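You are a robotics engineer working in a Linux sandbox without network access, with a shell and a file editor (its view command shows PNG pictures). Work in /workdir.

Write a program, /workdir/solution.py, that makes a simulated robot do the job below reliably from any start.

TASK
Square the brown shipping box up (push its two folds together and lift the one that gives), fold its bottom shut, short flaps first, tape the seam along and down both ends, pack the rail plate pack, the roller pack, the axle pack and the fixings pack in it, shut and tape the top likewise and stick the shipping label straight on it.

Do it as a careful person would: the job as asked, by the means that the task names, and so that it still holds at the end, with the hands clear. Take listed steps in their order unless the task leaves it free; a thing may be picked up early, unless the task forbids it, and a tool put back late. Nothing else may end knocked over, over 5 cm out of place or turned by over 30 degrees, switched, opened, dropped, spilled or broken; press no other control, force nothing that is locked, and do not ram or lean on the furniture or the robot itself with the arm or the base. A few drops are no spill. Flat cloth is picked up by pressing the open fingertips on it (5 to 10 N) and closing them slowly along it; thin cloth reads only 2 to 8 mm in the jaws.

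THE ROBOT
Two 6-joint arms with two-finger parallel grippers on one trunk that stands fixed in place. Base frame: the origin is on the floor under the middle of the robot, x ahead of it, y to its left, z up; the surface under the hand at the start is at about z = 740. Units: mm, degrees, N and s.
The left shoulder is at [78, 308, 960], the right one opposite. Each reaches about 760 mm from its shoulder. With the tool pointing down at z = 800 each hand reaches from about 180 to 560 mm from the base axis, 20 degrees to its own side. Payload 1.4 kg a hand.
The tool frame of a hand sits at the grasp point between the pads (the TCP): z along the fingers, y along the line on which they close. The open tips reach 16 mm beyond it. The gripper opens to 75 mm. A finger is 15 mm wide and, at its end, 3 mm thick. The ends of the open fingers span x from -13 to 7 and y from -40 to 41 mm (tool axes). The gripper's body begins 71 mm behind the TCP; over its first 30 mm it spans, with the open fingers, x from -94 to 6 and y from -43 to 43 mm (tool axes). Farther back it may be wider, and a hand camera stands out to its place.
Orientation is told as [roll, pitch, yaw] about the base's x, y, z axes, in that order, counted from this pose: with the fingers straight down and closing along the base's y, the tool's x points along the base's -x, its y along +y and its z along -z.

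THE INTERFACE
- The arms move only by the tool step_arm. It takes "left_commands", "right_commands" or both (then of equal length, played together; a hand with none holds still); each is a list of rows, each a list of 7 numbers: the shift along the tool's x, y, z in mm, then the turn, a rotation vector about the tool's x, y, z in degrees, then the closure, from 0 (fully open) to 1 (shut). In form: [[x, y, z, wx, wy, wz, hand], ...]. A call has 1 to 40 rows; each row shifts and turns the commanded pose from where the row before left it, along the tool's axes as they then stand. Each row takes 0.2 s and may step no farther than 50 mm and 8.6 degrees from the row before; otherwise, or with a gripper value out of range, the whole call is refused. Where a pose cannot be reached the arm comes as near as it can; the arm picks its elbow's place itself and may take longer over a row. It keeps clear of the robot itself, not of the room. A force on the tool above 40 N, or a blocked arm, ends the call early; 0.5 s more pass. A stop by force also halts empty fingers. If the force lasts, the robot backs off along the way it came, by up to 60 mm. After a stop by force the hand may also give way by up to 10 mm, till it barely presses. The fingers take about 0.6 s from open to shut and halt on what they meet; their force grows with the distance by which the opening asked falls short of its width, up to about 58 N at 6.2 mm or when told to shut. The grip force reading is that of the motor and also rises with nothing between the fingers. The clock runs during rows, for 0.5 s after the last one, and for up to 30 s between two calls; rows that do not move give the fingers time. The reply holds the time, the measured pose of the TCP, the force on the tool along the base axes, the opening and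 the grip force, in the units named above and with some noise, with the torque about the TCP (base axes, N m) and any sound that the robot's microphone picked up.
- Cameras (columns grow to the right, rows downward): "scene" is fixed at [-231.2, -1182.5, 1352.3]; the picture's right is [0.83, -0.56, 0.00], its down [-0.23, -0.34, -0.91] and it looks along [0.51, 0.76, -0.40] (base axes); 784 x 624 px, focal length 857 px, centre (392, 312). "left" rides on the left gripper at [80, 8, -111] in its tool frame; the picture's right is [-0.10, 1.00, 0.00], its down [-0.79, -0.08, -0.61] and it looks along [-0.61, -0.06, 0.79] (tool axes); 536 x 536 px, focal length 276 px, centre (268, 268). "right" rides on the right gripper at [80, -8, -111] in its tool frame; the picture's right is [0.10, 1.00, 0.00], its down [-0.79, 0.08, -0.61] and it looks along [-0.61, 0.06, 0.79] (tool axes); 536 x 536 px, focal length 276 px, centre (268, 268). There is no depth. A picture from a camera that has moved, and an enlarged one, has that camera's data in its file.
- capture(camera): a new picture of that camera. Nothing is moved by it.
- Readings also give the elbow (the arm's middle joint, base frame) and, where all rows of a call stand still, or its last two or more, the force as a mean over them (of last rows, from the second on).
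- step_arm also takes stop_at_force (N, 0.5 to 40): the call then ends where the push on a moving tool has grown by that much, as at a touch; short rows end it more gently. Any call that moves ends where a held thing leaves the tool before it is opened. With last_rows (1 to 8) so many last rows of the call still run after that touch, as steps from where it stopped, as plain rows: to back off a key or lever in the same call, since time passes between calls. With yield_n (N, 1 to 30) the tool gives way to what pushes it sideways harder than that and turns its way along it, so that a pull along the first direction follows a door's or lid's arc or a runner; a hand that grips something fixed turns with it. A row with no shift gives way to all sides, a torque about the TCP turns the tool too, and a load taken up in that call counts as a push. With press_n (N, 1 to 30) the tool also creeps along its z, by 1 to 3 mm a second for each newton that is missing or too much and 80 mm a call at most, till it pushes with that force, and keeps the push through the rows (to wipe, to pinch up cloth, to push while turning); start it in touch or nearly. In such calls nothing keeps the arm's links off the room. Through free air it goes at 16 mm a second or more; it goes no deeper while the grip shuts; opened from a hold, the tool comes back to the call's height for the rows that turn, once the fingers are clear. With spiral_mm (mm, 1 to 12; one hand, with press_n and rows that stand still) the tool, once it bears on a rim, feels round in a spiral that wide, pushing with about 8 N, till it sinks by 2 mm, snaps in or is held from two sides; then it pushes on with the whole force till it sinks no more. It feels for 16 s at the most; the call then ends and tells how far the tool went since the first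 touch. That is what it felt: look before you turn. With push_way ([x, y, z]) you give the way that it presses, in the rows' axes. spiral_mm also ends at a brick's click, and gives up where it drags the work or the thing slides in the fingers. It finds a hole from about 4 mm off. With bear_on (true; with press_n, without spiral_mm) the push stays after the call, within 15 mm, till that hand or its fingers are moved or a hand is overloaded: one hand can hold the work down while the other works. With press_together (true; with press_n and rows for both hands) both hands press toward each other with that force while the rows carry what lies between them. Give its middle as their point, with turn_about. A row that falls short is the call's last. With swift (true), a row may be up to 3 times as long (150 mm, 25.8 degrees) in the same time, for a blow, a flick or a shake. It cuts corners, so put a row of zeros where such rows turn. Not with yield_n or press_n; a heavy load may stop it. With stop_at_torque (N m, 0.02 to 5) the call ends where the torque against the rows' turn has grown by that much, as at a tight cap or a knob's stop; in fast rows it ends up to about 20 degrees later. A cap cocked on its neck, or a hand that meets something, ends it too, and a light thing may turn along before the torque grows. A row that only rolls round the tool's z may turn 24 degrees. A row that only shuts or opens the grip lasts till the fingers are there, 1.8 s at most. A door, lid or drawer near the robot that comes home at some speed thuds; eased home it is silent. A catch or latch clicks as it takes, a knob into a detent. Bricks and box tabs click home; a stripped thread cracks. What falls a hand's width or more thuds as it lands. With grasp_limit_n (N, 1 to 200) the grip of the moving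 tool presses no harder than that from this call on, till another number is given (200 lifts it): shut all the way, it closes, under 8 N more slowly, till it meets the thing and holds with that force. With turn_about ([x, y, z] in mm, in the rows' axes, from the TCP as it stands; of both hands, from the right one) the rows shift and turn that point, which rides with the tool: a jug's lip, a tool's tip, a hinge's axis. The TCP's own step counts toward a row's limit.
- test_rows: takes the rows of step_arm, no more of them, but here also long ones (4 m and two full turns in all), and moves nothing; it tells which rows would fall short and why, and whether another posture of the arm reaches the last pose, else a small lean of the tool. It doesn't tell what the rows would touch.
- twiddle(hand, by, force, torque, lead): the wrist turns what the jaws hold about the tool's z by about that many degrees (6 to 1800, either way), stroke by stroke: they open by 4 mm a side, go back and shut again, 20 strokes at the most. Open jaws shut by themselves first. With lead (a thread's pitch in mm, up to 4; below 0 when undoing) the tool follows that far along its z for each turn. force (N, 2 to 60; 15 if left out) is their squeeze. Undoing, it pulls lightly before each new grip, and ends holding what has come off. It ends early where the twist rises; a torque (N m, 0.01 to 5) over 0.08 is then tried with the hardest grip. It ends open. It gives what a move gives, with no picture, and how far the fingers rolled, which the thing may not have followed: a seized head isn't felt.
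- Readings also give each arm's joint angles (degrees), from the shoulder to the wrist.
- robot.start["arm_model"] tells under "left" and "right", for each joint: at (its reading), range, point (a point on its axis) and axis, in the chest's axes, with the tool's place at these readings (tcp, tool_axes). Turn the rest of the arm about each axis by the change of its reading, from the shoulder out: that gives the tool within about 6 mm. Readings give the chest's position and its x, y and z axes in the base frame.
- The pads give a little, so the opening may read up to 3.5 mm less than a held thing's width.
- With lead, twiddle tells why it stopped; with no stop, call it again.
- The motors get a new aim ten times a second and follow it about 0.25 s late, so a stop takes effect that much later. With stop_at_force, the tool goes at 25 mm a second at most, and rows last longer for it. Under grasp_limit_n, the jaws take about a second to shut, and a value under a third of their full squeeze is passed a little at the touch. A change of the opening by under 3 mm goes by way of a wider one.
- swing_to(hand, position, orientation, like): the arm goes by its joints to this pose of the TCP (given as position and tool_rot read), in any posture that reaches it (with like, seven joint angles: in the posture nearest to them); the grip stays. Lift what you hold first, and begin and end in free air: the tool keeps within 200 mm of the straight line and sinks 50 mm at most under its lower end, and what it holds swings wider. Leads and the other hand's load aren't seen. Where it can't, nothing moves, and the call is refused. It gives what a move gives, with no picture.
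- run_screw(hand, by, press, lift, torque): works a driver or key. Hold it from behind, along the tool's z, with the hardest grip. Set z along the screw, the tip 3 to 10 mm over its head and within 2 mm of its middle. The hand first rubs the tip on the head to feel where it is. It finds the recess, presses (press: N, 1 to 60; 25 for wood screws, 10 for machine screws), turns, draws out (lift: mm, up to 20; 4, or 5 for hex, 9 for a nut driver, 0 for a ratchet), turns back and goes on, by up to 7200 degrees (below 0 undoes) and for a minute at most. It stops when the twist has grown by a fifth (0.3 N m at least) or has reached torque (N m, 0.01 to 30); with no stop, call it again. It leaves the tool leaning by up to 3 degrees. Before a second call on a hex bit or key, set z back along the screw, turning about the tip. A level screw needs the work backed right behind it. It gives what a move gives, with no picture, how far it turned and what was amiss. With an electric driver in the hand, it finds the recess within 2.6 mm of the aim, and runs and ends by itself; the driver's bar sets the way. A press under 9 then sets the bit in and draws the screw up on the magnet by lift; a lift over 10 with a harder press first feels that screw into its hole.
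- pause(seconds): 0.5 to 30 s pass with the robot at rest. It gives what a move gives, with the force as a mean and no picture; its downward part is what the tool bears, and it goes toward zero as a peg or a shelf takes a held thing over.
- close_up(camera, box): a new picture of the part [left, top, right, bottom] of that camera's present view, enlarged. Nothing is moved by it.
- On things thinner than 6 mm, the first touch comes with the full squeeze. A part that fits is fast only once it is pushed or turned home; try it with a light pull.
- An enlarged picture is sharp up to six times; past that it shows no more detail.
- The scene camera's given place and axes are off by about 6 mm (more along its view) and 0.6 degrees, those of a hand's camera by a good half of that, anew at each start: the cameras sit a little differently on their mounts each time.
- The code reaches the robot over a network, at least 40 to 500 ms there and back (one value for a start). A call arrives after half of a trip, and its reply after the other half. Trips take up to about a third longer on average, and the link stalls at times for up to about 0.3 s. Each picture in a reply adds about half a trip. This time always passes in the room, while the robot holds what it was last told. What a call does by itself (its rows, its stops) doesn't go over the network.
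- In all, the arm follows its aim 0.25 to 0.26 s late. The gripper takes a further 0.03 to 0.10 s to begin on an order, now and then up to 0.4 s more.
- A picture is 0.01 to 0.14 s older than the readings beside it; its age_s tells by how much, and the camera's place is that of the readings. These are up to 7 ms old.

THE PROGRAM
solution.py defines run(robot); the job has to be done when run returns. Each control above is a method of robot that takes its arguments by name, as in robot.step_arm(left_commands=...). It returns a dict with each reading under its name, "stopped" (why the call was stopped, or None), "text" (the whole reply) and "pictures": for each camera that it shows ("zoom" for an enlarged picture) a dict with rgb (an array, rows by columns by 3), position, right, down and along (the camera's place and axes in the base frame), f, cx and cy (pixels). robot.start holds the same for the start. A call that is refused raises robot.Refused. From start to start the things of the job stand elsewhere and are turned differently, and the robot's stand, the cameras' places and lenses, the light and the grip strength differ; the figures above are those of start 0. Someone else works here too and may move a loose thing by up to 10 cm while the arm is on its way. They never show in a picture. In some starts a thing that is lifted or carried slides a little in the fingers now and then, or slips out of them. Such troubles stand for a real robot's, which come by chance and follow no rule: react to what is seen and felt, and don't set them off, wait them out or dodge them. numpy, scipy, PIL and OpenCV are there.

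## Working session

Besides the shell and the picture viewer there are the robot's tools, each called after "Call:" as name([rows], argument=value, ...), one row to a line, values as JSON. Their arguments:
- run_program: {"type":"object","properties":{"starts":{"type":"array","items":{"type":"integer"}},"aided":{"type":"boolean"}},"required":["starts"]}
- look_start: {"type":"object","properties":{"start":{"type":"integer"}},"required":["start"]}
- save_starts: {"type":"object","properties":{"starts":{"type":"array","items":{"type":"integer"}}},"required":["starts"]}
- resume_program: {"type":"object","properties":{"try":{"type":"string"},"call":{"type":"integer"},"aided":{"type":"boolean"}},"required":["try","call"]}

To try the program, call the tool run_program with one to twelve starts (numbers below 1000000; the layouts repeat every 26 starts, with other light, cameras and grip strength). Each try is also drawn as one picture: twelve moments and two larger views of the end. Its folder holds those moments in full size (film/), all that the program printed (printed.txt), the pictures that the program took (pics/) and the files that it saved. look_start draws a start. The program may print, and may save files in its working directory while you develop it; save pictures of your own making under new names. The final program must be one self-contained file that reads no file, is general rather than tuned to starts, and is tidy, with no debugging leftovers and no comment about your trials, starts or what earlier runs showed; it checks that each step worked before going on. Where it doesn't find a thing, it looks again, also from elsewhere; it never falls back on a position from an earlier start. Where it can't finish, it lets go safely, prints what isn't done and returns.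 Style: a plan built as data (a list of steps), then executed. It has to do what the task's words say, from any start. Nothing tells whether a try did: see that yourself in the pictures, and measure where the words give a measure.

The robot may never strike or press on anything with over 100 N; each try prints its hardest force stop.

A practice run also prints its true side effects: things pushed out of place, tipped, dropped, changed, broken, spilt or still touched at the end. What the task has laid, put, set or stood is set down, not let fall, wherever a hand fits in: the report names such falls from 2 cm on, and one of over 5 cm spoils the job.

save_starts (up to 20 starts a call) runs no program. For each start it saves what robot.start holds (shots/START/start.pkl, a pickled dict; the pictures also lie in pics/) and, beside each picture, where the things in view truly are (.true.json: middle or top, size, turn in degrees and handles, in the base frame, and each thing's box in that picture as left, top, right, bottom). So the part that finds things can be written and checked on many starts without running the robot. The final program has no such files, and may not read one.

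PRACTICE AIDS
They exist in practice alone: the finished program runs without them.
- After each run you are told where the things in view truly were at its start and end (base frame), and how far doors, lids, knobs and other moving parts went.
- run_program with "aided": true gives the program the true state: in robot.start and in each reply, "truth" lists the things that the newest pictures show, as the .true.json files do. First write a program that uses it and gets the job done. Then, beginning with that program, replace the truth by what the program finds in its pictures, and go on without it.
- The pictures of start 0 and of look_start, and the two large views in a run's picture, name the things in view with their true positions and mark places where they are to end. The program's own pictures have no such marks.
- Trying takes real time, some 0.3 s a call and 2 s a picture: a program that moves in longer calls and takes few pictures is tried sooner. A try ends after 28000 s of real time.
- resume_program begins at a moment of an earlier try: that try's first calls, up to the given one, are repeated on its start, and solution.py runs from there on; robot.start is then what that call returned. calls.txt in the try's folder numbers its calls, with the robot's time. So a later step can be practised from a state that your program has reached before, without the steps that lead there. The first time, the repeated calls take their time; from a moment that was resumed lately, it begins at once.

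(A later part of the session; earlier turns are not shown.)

```bash
cd /workdir && cat src/g_find.py
```

```text
# ---------------------------------------------------------------- finding the things

RING = np.array([(cos(angle), sin(angle), 0) for angle in range(0, 360, 15)])
GUN_RED = [HUB + 36.2 * RING, vec(-226, 36, 0) + CUBE * (64, 9.5, 15.5)]  # its hub and its handle
GUN_ROLL = np.vstack([HUB * (1, 1, side) + 53 * RING for side in (1, -1)])
# How it may lie after a fall, from the point of the table under its handle's middle.
GUN_UPSIDE_DOWN = pose((226, -36, GUN_HEIGHT - 2)) @ GUN_OVER
GUN_ON_ROLL = pose(33 * EZ, turn(EY, -21.5) @ turn(EX, -90)) @ pose((226, -36, 0))
GUN_ON_ROLLER = pose(18 * EZ, turn(EY, -7.5) @ turn(EX, 90)) @ pose((226, -36, 0))
SHADOWS = block(np.eye(4), (0, -1500, TABLE - 8), (1500, 1500, TABLE + 8))  # so near the table the box's outline is not to be trusted


def fit_on_table(pictures, colour, solids, guesses, blocks, reaches=(14, 7, 4, 3), least=0.45):
    """Shifts and turns frames on their level till the solids in them fit the pictures.

    Gives the best, with a liking for upright ones, or None if none fits."""
    best = None
    for guess in (guess for guess in guesses if guess is not None):

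        def placed(numbers, frame=guess):
            return pose(frame[:3, 3] + (*numbers[:2], 0), turn(EZ, numbers[2]) @ frame[:3, :3])

        liking = 0.8 + 0.2 * abs(guess[2, 2])
        if least > 0.86 * liking:
            break
        numbers, borne, unsure = fit(pictures, colour, lambda numbers: [apply(placed(numbers), solid) for solid in solids],
                                     (0, 0, 0), (15, 15, 15), reaches, blocks)
        if borne * liking > least and max(unsure) < 7:
            best, least = placed(numbers), borne * liking
    return best


def find_in_hand(picture, colour, solids, grip):
    """The tool's pose in the frame of what it holds, which may have slid or swung between the pads; None if that is not there."""
    tool = picture.camera @ inverse(MOUNTS[picture.arm.side] @ small_pose(picture.arm.errors[12:]))

    def shape(six):
        return [apply(tool @ small_pose(six) @ inverse(grip), solid) for solid in solids]

    fits = [fit([picture], colour, shape, (0, 0, 0, 0, swing, 0), (8, 1, 4, 1, 10, 1), (16, 8, 4, 3)) for swing in (0, -25, 25)]
    six, borne, _ = max(fits, key=lambda found: found[1] - abs(found[0][4]) / 300)
    return grip @ inverse(small_pose(six)) if borne > 0.45 else None


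def find_flat(pictures, blocks, last):
    return fit_on_table(pictures, "card", flat_shape((0, 0, 0)) - TABLE * EZ, (last, spot_flat(pictures)), blocks, least=0.65)


def find_pack(pictures, name, blocks, last, area):
    """Finds a pack that lies flat, lies on its side or stands on its end."""

    def guesses():
        yield last
        for attitude in (np.eye(3), turn(EX, 90), turn(EY, 90)):
            half = np.abs(attitude @ PACKS[name]) / 2
            view = np.fmin(*(top_view(pictures, lambda picture: picture.filled(name), share * half[2], blocks) for share in (0.3, 1.7)))
            frame = match(view, [(*-half[:2], *half[:2])], [(*-half[:2] - 20, *half[:2] + 20)], range(0, 180, 10), area)
            yield from (frame @ pose(half[2] * EZ, turn(EZ, yaw) @ attitude) for yaw in (0, 35, -35, 70, -70))

    return fit_on_table(pictures, name, [CUBE * PACKS[name] / 2], guesses(), blocks, (20, 12, 6, 4, 3))


def colour_share(pictures, colour, points, blocks):
    """The share of some points that have a colour where the pictures show them."""
    seen = [sample(picture.mask(colour), picture.project(points)[0])[picture.sees(points, blocks)] for picture in pictures]
    return np.concatenate([[0], *seen]).mean()


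def find_gun(pictures, blocks, last, area):
    """Finds the gun by its red hub and handle or, as it may have fallen any way up, by its handle and by where its roll is."""
    red, reaches = top_view(pictures, lambda picture: picture.mask("gun"), 48, blocks), (20, 12, 6, 4, 3)
    lasts = [] if last is None else [last]
    frame = match(red, [(49, -2, 103, 52), (-110, -12, 18, 12)], [(20, -30, 132, 78), (-130, -40, 30, 40)], range(-180, 180, 8), area)
    gun = fit_on_table(pictures, "gun", GUN_RED, filter(face_up, [*lasts, frame @ pose((180, -36, GUN_HEIGHT))]), blocks, reaches, 0.65)
    if gun is not None and colour_share(pictures, "gun", apply(gun, HUB + 25 * RING), blocks) > 0.3:
        return gun

    def merit(gun):
        return np.prod([fit(pictures, colour, lambda shift: [apply(gun, solid) + shift], np.zeros(3), (3, 3, 3), (6, 3), blocks)[1]
                        for colour, solid in (("gun", GUN_RED[1]), ("tape", GUN_ROLL))])

    frame = match(red, [(-55, -9, 0, 9), (0, -9, 55, 9)], [(-75, -40, 75, 40)], range(0, 180, 6), area)
    guesses = lasts + [frame @ pose(rot=turn(EZ, yaw)) @ rest for rest in (GUN_UPSIDE_DOWN, GUN_ON_ROLL, GUN_ON_ROLLER) for yaw in (0, 180)]
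    guns = [gun for gun in (fit_on_table(pictures, "gun", GUN_RED[1:], [guess], blocks, (32, *reaches)) for guess in guesses) if gun is not None]
    guns += [gun @ GUN_OVER for gun in guns if abs(gun[2, 2]) > 0.9]
    return max([(0.22, None)] + [(merit(gun) / (1 + face_up(gun)), gun) for gun in guns], key=lambda pair: pair[0])[1]


def fit_box(pictures, box, blocks):
    """The box, with its skew and half-open flaps, that fits the pictures near a guess, and the share of its outline that they bear out."""
    ajar = [name for name, angle in box.upper.items() if 5 < angle < 85]

    def state(numbers):
        return Box(flat_pose(*numbers[:2], TABLE, numbers[2]), box.turns, {**box.upper, **dict(zip(ajar, numbers[4:]))}, box.lower, numbers[3])

    guess = vec(*place_of(box.frame), box.skew, *(box.upper[name] for name in ajar))
    spread = (30, 30, 10, 1 if box.turns else 8, *(10 if box.upper[name] > 15 else 2 for name in ajar))
    fits = []
    for reaches in ((16, 10, 5, 3), (50, 32, 20, 10, 5, 3)):
        if not fits or fits[0][1] < 0.85 or max(fits[0][2][:3]) > 4:
            fits.append(fit(pictures, "card", lambda numbers: corners(state(numbers).blocks()), guess, spread, reaches, [*blocks, SHADOWS]))
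    numbers, borne, unsure = max(fits, key=lambda found: found[1])
    doubt = unsure ** 2 / (unsure ** 2 + 16 + (numbers - guess) ** 2 / 4)
    expected = borne > 0.9 and norm((numbers - guess)[:3]) < 12
    return state(numbers + doubt * (guess - numbers)), borne * (max(unsure[:3]) < (20 if expected else 10))


def find_box(pictures, guesses, blocks):
    """Tries some guesses, the likeliest first, where they are and then wherever the pictures show most card."""

    def tried(guess, frame):
        box, borne = fit_box(pictures, guess.moved(frame), blocks)
        return borne - 0.15 * strayed(guess.frame, box.frame, 30, 10) - 0.04 * (guess is not guesses[0]), box

    def spot(guess):
        half = np.abs(apply(inverse(guess.frame), np.vstack(corners(guess.blocks())))).max(axis=0)[:2]
        view = np.minimum(*(top_view(pictures, lambda picture: picture.mask("card"), share * guess.height, blocks) for share in (0.2, 1.8)))
        return match(view, [(*-half, *half)], [(*-half - 30, *half + 30)], place_of(guess.frame)[2] + np.arange(-40, 41, 8))

    flats, others = [guess for guess in guesses if guess.skew > 85], [guess for guess in guesses if guess.skew <= 85]
    found = [(0.53, None)] + [tried(guess, guess.frame) for guess in others]
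    if max(merit for merit, _ in found) < 0.65:
        base = find_flat(pictures, blocks, flats[0].base) if flats else None
        if base is not None:
            return tube(base, 0)
        found += [tried(guess, spot(guess)) for guess in others]
    return max(found, key=lambda pair: pair[0])[1]


def brightness(picture):
    return np.log(picture.hsv[..., 2] + 10)


def find_feeder(pictures, last, area):
    """Finds the white label on the dark feeder."""
    frame = match(top_view(pictures, brightness, LABEL_HEIGHT), [(*-LABEL / 2, *LABEL / 2)], [(-30, -58, 82, 58)], range(-72, 73, 6), area)
    return fit_on_table(pictures, "white", [CUBE[::2] * (*LABEL / 2, 0) + LABEL_HEIGHT * EZ], (last, frame), (), (8, 5, 3, 3))


def bare_table(picture):
    """Where a picture has the table's cool grey."""
    smooth = cv2.GaussianBlur(picture.rgb, (0, 0), 1.5)
    tint = (smooth[..., 2] - smooth[..., 0]) / (smooth.mean(axis=2) + 10)
    return np.float32((tint > 0.025) & (tint < 0.2) & (smooth[..., 1] > 85))


def find_board(table, flat):
    """Finds the foot of the instruction board, behind the box."""
    behind = (MAP_X > flat[0, 3] + 140) & (np.abs(MAP_Y - apply(flat, HALF_WIDTH * EX)[1]) < 200)
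    return match(-table, [(0, -210, 50, 210)], [(-24, -210, 0, 210)], range(-30, 31, 3), behind)


def find_table_edges(table):
    """The table's front and left edge."""
    bare = np.nan_to_num(table) > 0.6
    front = MAP_X[0][np.argmax(bare.mean(axis=0) > 0.25)]
    return front, MAP_Y[::-1, 0][np.argmax(bare[::-1, (MAP_X[0] > front) & (MAP_X[0] < front + 300)].mean(axis=1) > 0.6)]
```

```bash
cd /workdir; cat src/e_sight.py; cat dev/v.py
```

```text
# ---------------------------------------------------------------- pictures

# A colour: its hue and how far that may stray, its least and most saturation, and the mix of red, green and blue that brings it out.
COLOURS = {"card": (34, 9, 0.25, 0.68, (1, 0, -1)), "rail plate": (222, 14, 0.33, 1, (-1, 0, 1)), "roller": (22, 6, 0.45, 1, (1, 0, -1)),
           "axle": (134, 22, 0.24, 1, (-1.4, 2, -0.6)), "fixings": (47, 7, 0.45, 1, (0.5, 0.5, -1)), "gun": (2, 11, 0.4, 1, (1, -1, 0)),
           "tape": (31, 9, 0.52, 1, (1, 0, -1)), "white": (0, 999, -1, 0.22, (0, 0, 0.6))}
CUBE = np.array([(x, y, z) for x in (-1, 1) for y in (-1, 1) for z in (-1, 1)], float)
MAP_STEP = 4.0
MAP_X, MAP_Y = np.meshgrid(np.arange(120, 984, MAP_STEP), np.arange(-840, 600, MAP_STEP))


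def corners(blocks):
    return [apply(frame, CUBE * half) for frame, half in blocks]


def camera_axes(right, down, along):
    u, _, v = np.linalg.svd(np.column_stack([right, down, along]))
    return u @ v


class Picture:
    """A picture with true colours, the arm that took it, its camera's given and true pose, and the balls of the arms as they stood."""

    def __init__(self, data, cast, arm, balls):
        self.raw, self.arm, self.balls = data["rgb"], arm, balls
        self.given = self.camera = pose(data["position"], camera_axes(data["right"], data["down"], data["along"]))
        self.focal, self.centre, self.size = data["f"], vec(data["cx"], data["cy"]) - 0.5, vec(*self.raw.shape[1::-1])
        self.balance(cast)

    def balance(self, cast):
        self.rgb, self.masks = self.raw / np.float32(cast), {}
        self.hsv = cv2.cvtColor(cv2.GaussianBlur(self.rgb, (0, 0), 0.8), cv2.COLOR_RGB2HSV)

    def project(self, points):
        local = apply(inverse(self.camera), points)
        return local[..., :2] / np.maximum(local[..., 2:], 1) * self.focal + self.centre, local[..., 2]

    def sees(self, points, blocks=()):
        """Which points lie in the picture and are hidden neither by the robot nor by blocks."""
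        pixels, depth = self.project(points)
        seen = (depth > 20) & np.all((pixels > 3) & (pixels < self.size - 4), axis=1)
        eye = self.camera[:3, 3]
        rays, balls = points - eye, self.balls[np.linalg.norm(self.balls[:, :3] - eye, axis=1) > 65]
        centres, lengths = balls[:, :3] - eye, np.sum(rays ** 2, axis=1)[:, None]
        dots = rays @ centres.T
        shares = np.clip(dots / lengths, 0, 1)
        seen &= np.all(np.sum(centres ** 2, axis=1) - 2 * shares * dots + shares ** 2 * lengths > (balls[:, 3] + 7) ** 2, axis=1)
        for frame, half in [*blocks, *STAND_BLOCKS]:
            start, way = apply(inverse(frame), eye), rays @ frame[:3, :3] + 1e-9
            near, far = np.sort([(-half - start) / way, (half - start) / way], axis=0)
            seen &= np.maximum(near.max(axis=1), 0) > np.minimum(far.min(axis=1), 1)
        return seen

    def colours(self, points, blocks=()):
        """The colours at those of some points that it shows."""
        return sample(self.rgb, self.project(points)[0])[self.sees(points, blocks)]

    def mask(self, colour):
        if colour not in self.masks:
            hue, stray, least, most, _ = COLOURS[colour]
            hues, saturation, value = cv2.split(self.hsv)
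            fits = (np.abs(wrap(hues - hue)) < stray) & (saturation > least) & (saturation <= most)
            self.masks[colour] = (fits & (value > (70 if colour == "white" else 22))).astype(np.float32)
        return self.masks[colour]

    def filled(self, colour):
        """The patches of a colour with whatever they enclose."""
        mask = self.mask(colour).astype(np.uint8)
        for patch in cv2.findContours(mask, cv2.RETR_EXTERNAL, cv2.CHAIN_APPROX_SIMPLE)[0]:
            cv2.fillConvexPoly(mask, cv2.convexHull(patch), 1)
        return mask.astype(np.float32)


def sample(image, pixels):
    grid = np.clip(pixels, -9, 9999).astype(np.float32).reshape(len(pixels), -1, 2)
    return cv2.remap(image, grid, None, cv2.INTER_LINEAR, borderMode=cv2.BORDER_REPLICATE).reshape(pixels.shape[:-1] + image.shape[2:])


def top_view(pictures, layer, height, blocks=()):
    """The mean of what the pictures show on a level above the table, as a map; not a number where none shows anything."""
    points = np.dstack([MAP_X, MAP_Y, np.full(MAP_X.shape, TABLE + height)])
    sparse, total, count = points[1::3, 1::3], 0.0, 0.0
    for picture in pictures:
        seen = np.kron(picture.sees(sparse.reshape(-1, 3), blocks).reshape(sparse.shape[:2]), np.ones((3, 3)))
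        rays = points - picture.camera[:3, 3]
        weight = seen * np.maximum(-rays[..., 2], 0) ** 2 / np.sum(rays ** 2, axis=2)
        total, count = total + weight * sample(layer(picture), picture.project(points)[0]), count + weight
    return total / np.where(count > 0.01, count, np.nan)


def match(view, inside, outside, yaws, allowed=True):
    """The frame on the table where a map is highest within each of some rectangles and lowest in others round them."""
    half = int(np.max(np.abs(outside)) * 1.42 / MAP_STEP) + 1
    x, y = np.meshgrid(*[np.arange(-half, half + 1) * MAP_STEP] * 2)
    layers, best = np.dstack([np.nan_to_num(view), np.isfinite(view)]).astype(np.float32), (-1.0, np.eye(4))

    def mean(area):
        total, seen = cv2.split(cv2.filter2D(layers, -1, np.float32(area / area.sum()), borderType=cv2.BORDER_CONSTANT))
        return total / np.where(seen > 0.4, seen, np.nan), seen

    for yaw in yaws:
        u, v = x * cos(yaw) + y * sin(yaw), y * cos(yaw) - x * sin(yaw)
        within, around = (np.array([(u > a) & (v > b) & (u < c) & (v < d) for a, b, c, d in areas]) for areas in (inside, outside))
        high, seen = np.min([mean(area) for area in within], axis=0)
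        contrast = np.nan_to_num(high - mean(around.any(axis=0) & ~within.any(axis=0))[0]) * (1 + seen) * allowed
        at = np.unravel_index(np.argmax(contrast), contrast.shape)
        if contrast[at] > best[0]:
            best = contrast[at], flat_pose(MAP_X[at], MAP_Y[at], TABLE, yaw)
    return best[1]


class Outline:
    """Points along the outline of some convex solids in a picture, and the edges of a colour found near them."""

    def __init__(self, picture, colour, solids, reach, blocks, lone, play, shift):
        pixels, depth = picture.project(np.vstack(solids))
        self.picture, self.play = picture, play * (1 + depth.mean() / 350)
        cover, marks, first = np.zeros(picture.rgb.shape[:2], np.uint8), [], 0
        for solid in solids if depth.min() > 20 else []:
            ring = first + cv2.convexHull(np.float32(pixels[first:first + len(solid)]), returnPoints=False).ravel()
            cv2.fillConvexPoly(cover, np.int32(np.round(pixels[ring])), 1)
            for a, b in zip(ring, np.roll(ring, -1)):
                count = round(norm(solid[a - first] - solid[b - first]) / 8)
                marks += [(a, b, (k + 0.5) / count) for k in range(count)]
            first += len(solid)
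        marks = np.reshape(marks, (-1, 3))
        self.ends, self.shares = marks[:, :2].astype(int), marks[:, 2:]
        self.normals = (pixels[self.ends[:, 1]] - pixels[self.ends[:, 0]])[:, ::-1] * (1, -1)
        self.normals /= np.linalg.norm(self.normals, axis=1)[:, None] + 1e-9
        points = self.points(solids)
        self.edges, depth = picture.project(points)
        self.scale, self.expected = depth / picture.focal, 0
        if len(marks):
            self.keep(picture.sees(points, blocks) & (sample(cover, self.edges + 2.5 * self.normals) == 0))
            self.expected = len(self.edges)
        if self.expected:
            self.edges += self.play * shift / self.scale[:, None]
            self.seek(colour, reach, lone)

    def points(self, solids):
        ends = np.vstack(solids)[self.ends]
        return ends[:, 0] + self.shares * (ends[:, 1] - ends[:, 0])

    def keep(self, which):
        self.ends, self.shares, self.normals, self.edges, self.scale = (
            values[which] for values in (self.ends, self.shares, self.normals, self.edges, self.scale))

    def seek(self, colour, reach, lone):
        """Moves each point across the outline to where the colour falls off; lone tells that it does not go on beyond."""
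        reaches = np.maximum(reach / self.scale, 2.5)[:, None]
        steps = np.arange(-int(min(reaches.max(), 120)) - 4, int(min(reaches.max(), 120)) + 4.1, 0.5)
        lines, aside = self.edges[:, None] + steps[:, None] * self.normals[:, None], (self.normals[:, ::-1] * (1, -1))[:, None]
        rgb, mask = (np.mean([sample(image, lines + k * aside) for k in (-2, -1, 0, 1, 2)], axis=0)
                     for image in (self.picture.rgb, self.picture.mask(colour)))
        key = rgb @ COLOURS[colour][4]
        fall = sum(np.roll(key, k, axis=1) - np.roll(key, -k, axis=1) for k in (1, 2)) / 2
        merit = fall * np.roll(mask, 5, axis=1) * (1 - 0.75 * lone * np.roll(mask, -6, axis=1)) * np.clip(2 - 2 * (steps / reaches) ** 2, 0, 1)
        best = np.argmax(merit, axis=1)[:, None]
        peak = np.take_along_axis(fall, best, axis=1)
        weights = np.maximum(fall - 0.5 * peak, 0) * (np.abs(steps - steps[best]) < 2.1) + 1e-9
        self.edges = self.edges + self.normals * (weights @ steps / weights.sum(axis=1))[:, None]
        self.keep((peak[:, 0] > 6) & (merit.max(axis=1) > 2.5))

    def misfit(self, solids):
        return np.sum((self.picture.project(self.points(solids))[0] - self.edges) * self.normals, axis=1) * self.scale


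def fit(pictures, colour, shape, guess, spread, reaches, blocks=(), lone=True, play=True):
    """Adjusts the numbers that make a shape till its outline lies on the edges of its colour; with play the pictures may shift against each other.

    Gives the numbers, the share of the outline that is borne out, and how unsure each number is."""
    guess, spread, count = np.array(guess, float), np.array(spread, float), len(guess)
    change = np.zeros(count + 2 * len(pictures))

    def misfits(change):
        solids = shape(guess + change[:count] * spread)
        return np.concatenate([[]] + [outline.misfit(solids) for outline in outlines]) + shifts @ change[count:]

    for reach in reaches:
        outlines = [Outline(picture, colour, shape(guess + change[:count] * spread), reach, blocks, lone, play and len(pictures) > 1, shift)
                    for picture, shift in zip(pictures, change[count:].reshape(-1, 2))]
        grain = np.maximum(np.concatenate([[]] + [outline.scale for outline in outlines]), 1)
        shifts = block_diag(np.zeros((0, 0)), *(outline.normals * outline.play for outline in outlines))
        off, step = misfits(change), np.zeros(len(change))
        slopes = np.column_stack([(misfits(change + 0.01 * axis) - off) * 100 for axis in np.eye(count, len(change))] + [shifts])
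        for _ in range(8):
            weights = 1 / (1 + ((off + slopes @ step) / np.maximum(reach / 4, grain)) ** 2) / (4 * grain ** 2 + reach ** 2 / 4)
            firmness = (slopes.T * weights) @ slopes + np.eye(len(change))
            step = -np.linalg.solve(firmness, (slopes.T * weights) @ off + change)
        change += step
    borne = np.sum(np.abs(misfits(change)) < 1.5 + grain) / max(12, sum(outline.expected for outline in outlines))
    return guess + change[:count] * spread, borne, spread * np.sqrt(np.diag(np.linalg.inv(firmness))[:count])


# offline replay of the finders: exec(open('dev/v.py').read()); for t,name,args in vcalls('057_start28','find_gun'): ...
exec(open('/workdir/dev/off.py').read())
import json,os,pickle
from st import items
RUN=[None]
def load_picture(d):
    fs=sorted((f for f in glob.glob('/workdir/runs/%s/pics/*.png'%RUN[0]) if '/000_' not in f),key=lambda f:int(os.path.basename(f).split('_')[0])); f=fs[d['index']]
    data=json.load(open(f[:-3]+'json')); data['rgb']=cv2.imread(f)[...,::-1].copy()
    arm=None
    if d['side']!='scene': arm=Arm(d['side']); arm.set_errors(d['errors'])
    p=Picture(data,d['cast'],arm,np.vstack([ARM_FEET,d['balls']])); p.camera=d['camera']; p.file=f; return p
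def unplain(o):
    if isinstance(o,tuple):
        if o[0]=='np': return np.array(o[1]) if o[1]!=[] else np.zeros((0,4))
        if o[0]=='Picture': return load_picture(unplain(o[1]))
        x=object.__new__(globals()[o[0]]); x.__dict__.update(unplain(o[1])); return x
    if isinstance(o,dict): return {k:unplain(v) for k,v in o.items()}
    return [unplain(v) for v in o] if isinstance(o,list) else o
def vcalls(run,name=None,t0=0,t1=1e9):
    RUN[0]=run
    for it in items('/workdir/runs/%s/vision.pkl'%run):
        if (name is None or it[1]==name) and t0-.5<=it[0]<=t1+.5: RUN[0]=run; yield it[0],it[1],unplain(list(it[2:]))
def state(run,t):
    st=[s for s in items('/workdir/runs/%s/state.pkl'%run) if s[0]<=t+.5][-1]
    arms,scene,casts,errors,gauge=unplain(list(st[1:]))
    for k,v in Scene().__dict__.items(): scene.__dict__.setdefault(k,v)
    g=object.__new__(Rig); g.left,g.right=g.arms=Arm('left'),Arm('right'); g.command,g.aim,g.squeeze={},{},{}
    for A,(c,a,s,o,l,e) in zip(g.arms,arms): g.command[A],g.aim[A],g.squeeze[A],A.opening,A.load=c,a,s,o,l; A.set_errors(e)
    g.at=lambda A:g.aim[A]
    return NS(rig=g,scene=scene,time=st[0])
def show(ims,cols=3,w=520,labels=None,out='tmp/m1.png'): montage(ims,'/workdir/'+out,cols,w,labels)
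I=lambda v: ','.join('%d' % round(x) for x in v)
def call_picture(run,call):
    t=[float(l.split()[1]) for l in open('/workdir/runs/%s/calls.txt'%run) if l.split()[0]==str(call)][0]
    st=[s for s in items('/workdir/runs/%s/state.pkl'%run) if s[0]<=t+.01][-1]; job=state(run,st[0]-.49)
    eyes=object.__new__(Eyes); eyes.rig=job.rig; _,_,eyes.casts,eyes.errors,_=unplain(list(st[1:]))
    k=[int(l.split()[0]) for l in open('/workdir/runs/%s/calls.txt'%run) if 'capture' in l or 'close_up' in l].index(call); f=sorted((f for f in glob.glob('/workdir/runs/%s/pics/*.png'%run) if '/000_' not in f),key=lambda f:int(os.path.basename(f).split('_')[0]))[k]; data=json.load(open(f[:-3]+'json')); data['rgb']=cv2.imread(f)[...,::-1].copy()
    arm=min((None,*job.rig.arms),key=lambda A: norm(vec(*data['position'])-((job.rig.at(A)@MOUNTS[A.side])[:3,3] if A else (-231,-1182,1352))))
    p=eyes.picture(data,arm); p.file=f; return job,p
```

```bash
cd /workdir && cat src/m_flaps.py src/z_plan.py
```

```text
# ---------------------------------------------------------------- folding the flaps

FINGER_EDGES = [(vec(x, 3 * side, 16), vec(slope_x, slope_y * side, -1))
                for x, slope_x, slope_y in ((7, 0, 0.32), (-8, -0.6, 0.2)) for side in (1, -1)]
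# Two leans and a roll, as a long flap begins to fold and as it ends; with other rolls its edge would catch in the fingers' hollow.
LONG_POSTURES = {"far": [(15, 39, 55), (-15, -4, 25), (-70, -42, -15), (20, 34, 50), (0, 11, 30), (-35, -12, 15)],
                 "near": [(-10, 10, 35), (10, 28, 45), (-115, -75, -48), (15, 25, 45), (20, 35, 45), (-10, 20, 50)]}
BRACE_POSTURES = {"far": [(15, 39, 60), (-25, -8, 20), (-70, -30, 15)], "near": [(-10, 15, 50), (40, 52, 65), (-90, 0, 90)]}
PUSH_DEPTHS, BRACE_DEPTHS = {"far": 20.0, "near": 12.0}, {"far": 22.0, "near": 14.0}  # how far the fingertips reach past the edge
FOLDING_DRIFT = 25.0  # how far the box gives way as its near flap is folded


def divider(box, at=0.0, above=0.0):
    """An imagined wall across the top of the box that keeps two hands apart."""
    return block(box.frame, (at - 3, -200, box.top + above), (at + 3, 200, box.top + 200))


def on_flap(rig, box, arm, name):
    """How far a flap is folded, to judge by the fingertips on it, and how far they are from its crease."""
    out, _, up = apply(inverse(box.flap(name, 0)), rig.tip(arm))
    return heading((up, -out)) + heading((math.hypot(out, up), 7)), math.hypot(out, up)


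def spread_long_flaps(job):
    """Bends both long flaps outward, against each other, so that the short ones can pass between them."""
    rig, box = job.rig, job.scene.box

    def inside(arm, out, up, force, *lean):
        tool = box.frame @ tip_at((18 * arm.outward, -out * arm.outward, box.top + up), pointing(*arm.outward * vec(*lean)))
        return arm.pressing(tool, -force * arm.outward * box.frame[:3, 1])

    blocks, leans = job.scene.blocks("box") + box.blocks(far=-15, near=-15) + [divider(box)], {}
    for arm in rig.arms:
        leans[arm] = choose(arm, lambda *lean: [(inside(arm, *stage, 0, *lean), blocks) for stage in ((52, 105), (52, 62), (100, 58))], [(-50, -35, -20), (-20, 0, 10), (60, 88, 110)])
        rig.travel(arm, inside(arm, 52, 105, 0, *leans[arm]), job.scene.blocks(), 0)
    for stages in ([(52, 62, 0), (82, 62, 0), (100, 58, 3.5)], [(70, 62, 0), (60, 110, 0)]):
        rig.move({arm: [inside(arm, *stage, *leans[arm]) for stage in stages] for arm in rig.arms}, speed=60, rest=6)


def short_flap_pose(box, arm, angle, away, early, late, lean_y, roll, aside):
    flap = box.flap(arm.side, angle)
    axes = box.frame[:3, :3] @ pointing(-arm.outward * ramp(angle, (0, 120), (early, late)), lean_y, roll * arm.outward)
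    return touching(apply(flap, (CARD + away, aside, ramp(angle, (0, 60, 140), (58, 62, 70)))), flap[:3, 0], axes)


def fold_short_flaps(job):
    """Bends both short flaps deep into the box, against each other, so that they come to rest level."""
    rig, box = job.rig, job.scene.box
    blocks, postures = job.scene.blocks("box") + [divider(box)], {}
    for arm in rig.arms:
        checks = [(angle, away, blocks + box.blocks(**{arm.side: angle})) for angle, away in ((140, 0), (90, 0), (0, 0), (0, 35))]
        postures[arm] = choose(arm, lambda *posture: [(short_flap_pose(box, arm, angle, away, *posture), near) for angle, away, near in checks],
                               [(30, 40, 55), (18, 26, 36), (-8, 5, 20), (45, 85, 100), (-25, 0, 25)])
        rig.travel(arm, short_flap_pose(box, arm, 0, 35, *postures[arm]), job.scene.blocks(), 0)
    box = expect_box(job)

    def bend(stages):
        rig.move({arm: [arm.pressing(short_flap_pose(box, arm, angle, away, *postures[arm]), -force * box.flap(arm.side, angle)[:3, 0])
                        for angle, away, force in stages] for arm in rig.arms}, rest=1)

    def reached():
        return min((on_flap(rig, box, arm, arm.side)[0], arm.outward) for arm in rig.arms)

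    bend([(angle, 0, angle * 0.06) for angle in range(0, 41, 10)])
    if reached()[0] < 15:
        bend([(0, 0, 0), (0, 35, 0)])
        spread_long_flaps(job)
        raise Trouble("a short flap is held back")
    bend([(angle, 0, ramp(angle, (90, 110), (2.4, 3.5))) for angle in range(50, 141, 10)])
    bend([(140, 0, 6)])
    rig.wait(12)
    deepest, end = reached()
    bend([(120, 0, 0), (100, 0, 0), (80, 0, 0), (60, 0, 0), (40, 40, 0)])
    box.upper.update(left=SHORT_REST, right=SHORT_REST)
    box.skew = 0.0
    see_box(job)
    if deepest < 120:
        if box.turns == 3 and deepest > 95:
            make_way(job, rig.left)
            shift_in_box(job, "fixings" if deepest < 114 else "axle", -5 * end)
        raise Trouble("a short flap has not gone down far enough")


def long_flap_pose(box, arm, name, angle, away, depth, *posture):
    """The pose in which the side of the fingers bears on a long flap's edge, and the way in which they push it."""
    early, late = np.reshape(posture, (2, 3))
    lean_x, lean_y, roll = early + ramp(angle, (15, 90), (0, 1)) * (late - early * (1, 1, 0))
    axes = box.frame[:3, :3] @ pointing(-arm.outward * lean_x, lean_y, roll)
    wall, flap = box.flap(name, 0)[:3, :3], box.flap(name, angle)
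    slope = max(angle, *(heading((wall.T @ axes @ way)[::-2] * (1, -1)) for _, way in FINGER_EDGES))
    normal = wall @ vec(cos(slope), 0, sin(slope))
    corner = min((corner for corner, _ in FINGER_EDGES), key=lambda corner: normal @ axes @ corner)
    edge = apply(flap, (CARD, 0, FLAP)) - 20 * box.frame[:3, 0]
    return tip_at(edge + wall @ vec(sin(slope), 0, -cos(slope)) * depth + away * normal, axes, corner), -normal


def unless_too_steep(tool, push):
    """Sinks a pose, so that it will not be chosen, if the fingers would ride up over an upright edge in it."""
    excess = max(0.0, -push[2] - sin(32))
    return shifted(tool, -EZ * (200 * excess + 20 * (excess > 0)))


def plan_long_flap(job, arm, name):
    box, blocks = job.scene.box, job.scene.blocks("box")
    checks = [(angle, away, depth, blocks + box.blocks(**{name: angle}))
              for angle, away, depth in ((0, 0, 20), (90, 0, 20), (0, 25, 20), (15, 0, 36), (50, 0, 20))]

    def cases(*posture):
        for angle, away, depth, near in checks:
            tool, push = long_flap_pose(box, arm, name, angle, away, depth, *posture)
            yield tool if angle else unless_too_steep(tool, push), near

    posture = choose(arm, cases, LONG_POSTURES[name], tries=200)
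    return lambda angle, away=0, depth=20: long_flap_pose(job.scene.box, arm, name, angle, away, depth, *posture)


def plan_bracing(job, arm, wall, others):
    """As for a long flap, but with the fingers on the upper edge of the wall under it."""

    def bracing(away, *lean):
        tool, push = long_flap_pose(job.scene.box, arm, wall, 0, away, BRACE_DEPTHS[wall], *lean, *lean)
        return shifted(tool, -FLAP * EZ), push

    blocks = job.scene.blocks()
    posture = choose(arm, lambda *lean: [(unless_too_steep(*bracing(away, *lean)), blocks, others) for away in (0, 30)], BRACE_POSTURES[wall])
    return lambda away: bracing(away, *posture)


def push_long_flap(job, arm, name, way, rest, toward):
    """Folds a long flap with no more force than it takes. The other hand meets that force, and feels where the box is."""
    rig, box = job.rig, job.scene.box
    other, frame, force, angle = rig.other(arm), box.frame, 3.5, ramp(box.upper[name], (10, 50), (0, 40))
    depth = PUSH_DEPTHS[name] + angle / 6
    rig.move({arm: [way(angle, 15, depth)[0], way(angle, 0, depth)[0]], other: rest}, speed=70, rest=1)
    for _ in range(20):
        push = way(min(angle + 6, 90))[1] * force
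        rig.move({arm: arm.pressing(way(min(angle + ramp(force, (7, 10), (12, 5)), 92), 0, depth)[0], push),
                  other: other.pressing(rest, toward * norm(level(push)) / norm(level(toward)))}, speed=70, rest=1)
        box.frame = shifted(frame, frame[:3, 1] * (toward @ (rig.tip(other) - apply(rest, TIP))) / (toward @ frame[:3, 1]))
        before, (angle, radius) = angle, on_flap(rig, box, arm, name)
        force = min(16.0 if angle - before < 22 else 4.5, max(2.5, force + ramp(angle - before, (2, 10, 14, 22), (1.8, 0, 0, -1.8))))
        depth = max(12.0, depth - max(0.0, 56 - radius) / 2)
        if not 36 < radius < FLAP or angle > 105:
            break
        if angle > 84:
            return
    rig.move({arm: [rig.at(arm), shifted(rig.at(arm), (TABLE + box.top + FLAP + 10 - rig.tip(arm)[2]) * EZ)], other: rest})
    raise Trouble("the %s flap does not fold" % name)


def fold_long_flap(job, name):
    """One hand folds a long flap and holds it down till its crease has set, while the other backs the opposite wall."""
    rig, scene = job.rig, job.scene
    arm, other, wall = (*rig.arms, "near") if name == "far" else (*rig.arms[::-1], "far")
    way = plan_long_flap(job, arm, name)
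    bracing = plan_bracing(job, other, wall, np.vstack([arm.shape(way(angle)[0], 0)[0] for angle in (0, 50, 90)]))
    rig.travel(other, bracing(30)[0], scene.blocks(), 0)
    rig.travel(arm, way(0, 25)[0], scene.blocks(), 0)
    box = expect_box(job)
    push_long_flap(job, arm, name, way, *bracing(0))
    rig.move({arm: arm.pressing(way(90, 0, 22)[0], -10 * EZ), other: bracing(0)[0]})
    rig.wait(15)
    rig.move({arm: [way(angle, away, 22)[0] for angle, away in ((70, 0), (50, 0), (45, 30))], other: bracing(30)[0]}, rest=2)
    scene.doubts = [box.moved(box.frame)]
    box.upper[name] = LONG_REST
    if see_box(job).upper[name] < 40:
        raise Trouble("the %s flap springs back too far" % name)


# ---------------------------------------------------------------- the plan

def put_gun_back(job):
    """Slides the gun to where it lay, or as near to that as the hand reaches."""
    scene = job.scene
    right_gun(job)
    inward, middle = unit(level(ARM_BASE["right"] - scene.gun_home[:3, 3])), pose((-130, 48, 0))
    changes = sorted(itertools.product((0, 10, 20, 30), range(-20, 21, 5)), key=lambda change: norm(vec(*change) * (1, 2)))
    places = (shifted(scene.gun_home, shift * inward) @ middle @ pose(rot=turn(EZ, angle)) @ inverse(middle) for shift, angle in changes)
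    goal = next((place for place in places if sliding_grip(job, place)[1] > 2), scene.gun_home)
    if strayed(scene.gun, goal, 20, 8):
        slide_gun(job, goal)
    if strayed(scene.gun @ middle, scene.gun_home @ middle, 45, 26):
        raise Trouble("the tape gun is not back in its place")


def hands_clear(job):
    for arm in job.rig.arms:
        job.rig.travel(arm, lookout(arm), obstacles(job, arm))


def ease_off(job, by):
    """Stops pressing, and moves the hands a little away from the table, the robot and each other."""
    job.rig.move({arm: shifted(job.rig.at(arm), by * vec(1, -arm.outward, 1)) for arm in job.rig.arms}, rest=2)


def let_go(job):
    """Sets down what the hands hold and takes them clear."""
    rig, scene = job.rig, job.scene
    for by in (0, 8, 14, 20):
        if job.manages(ease_off, by):
            break
    for arm in rig.arms:
        if arm.load.weight and rig.width(arm) < 12:
            arm.load = Load()
        if arm.load.name == "gun":
            lay_gun_down(job)
        elif arm.load.name in scene.packs:
            rig.travel(arm, above(scene.packs[arm.load.name] @ arm.load.grip), scene.blocks(arm.load.name))
            release_pack(job, arm, scene.packs[arm.load.name])
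        elif rig.squeeze[arm]:
            arm.load = Load()
            rig.jaws(arm, min(75, rig.width(arm) + 25))
    hands_clear(job)


def look_again(job):
    scene = job.scene
    if scene.gun_home is not None:
        pictures = [job.eyes.shoot(arm) for arm in (None, *job.rig.arms)]
        scene.doubts += [scene.box.folded(*fold) for fold in FOLDS if not scene.box.lying]
        see_box(job, pictures)
        job.manages(see_gun, pictures)
        for name in scene.handled & set(scene.packs):
            seen = job.manages(see_pack, name, pictures + [peer(job, job.rig.left, scene.packs[name][:3, 3], EZ)])
            if scene.box.turns == 3 and (not seen or np.all(np.abs(inverse(scene.box.frame) @ scene.packs[name])[:2, 3] < (HALF_LENGTH, HALF_WIDTH))):
                del scene.packs[name]  # it is looked for in the box later
        if not scene.box.lying and strayed(scene.box_home, scene.box.frame, 45, 10):
            job.manages(carry_box, scene.box_home)


def closing(end):
    return [("fold the %s's short flaps" % end, fold_short_flaps), ("turn the box for shutting its %s" % end, set_box_askew, FOLDING_DRIFT),
            *[("fold the %s's %s long flap" % (end, name), fold_long_flap, name) for name in LONG_POSTURES], ("tape the %s" % end, tape_seam)]


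def packing(name):
    return [("put the %s pack in" % name, put_in_box, name), ("see that the %s pack lies right" % name, centre_in_box, name)]


PLAN = [("find the things", survey),
        ("move the packs out of the way", clear_work_place),
        ("square the box up", square_box),
        ("stand the box bottom up", turn_box, 1),
        *closing("bottom"),
        ("turn the box over", turn_box, 3),
        *[step for name in STACKS for step in packing(name)],
        *closing("top"),
        ("stick the label on", stick_label),
        ("see that the label is straight", check_label),
        ("put the tape gun back", put_gun_back),
        ("take the hands clear", hands_clear)]
ATTEMPTS = 6


class Job:
    def __init__(self, robot):
        self.rig, self.scene = Rig(robot), Scene()
        self.eyes = Eyes(self.rig)

    def manages(self, action, *arguments):
        try:
            action(self, *arguments)
        except (Trouble, self.rig.robot.Refused) as trouble:
            print("Trouble:", trouble)
            return False
        return True

    def gets_through(self, action, *arguments):
        """Tries a step several times, letting go and looking again in between."""
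        for _ in range(ATTEMPTS):
            if self.manages(action, *arguments):
                return True
            if not all(any(self.manages(remedy) for _ in range(3)) for remedy in (let_go, look_again)):
                break
        return False


def run(robot):
    job = Job(robot)
    for number, (_, *step) in enumerate(PLAN):
        if not job.gets_through(*step):
            print("Not done:", "; ".join(text for text, *_ in PLAN[number:]))
            return
    print("The box is packed, taped and labelled.")
```

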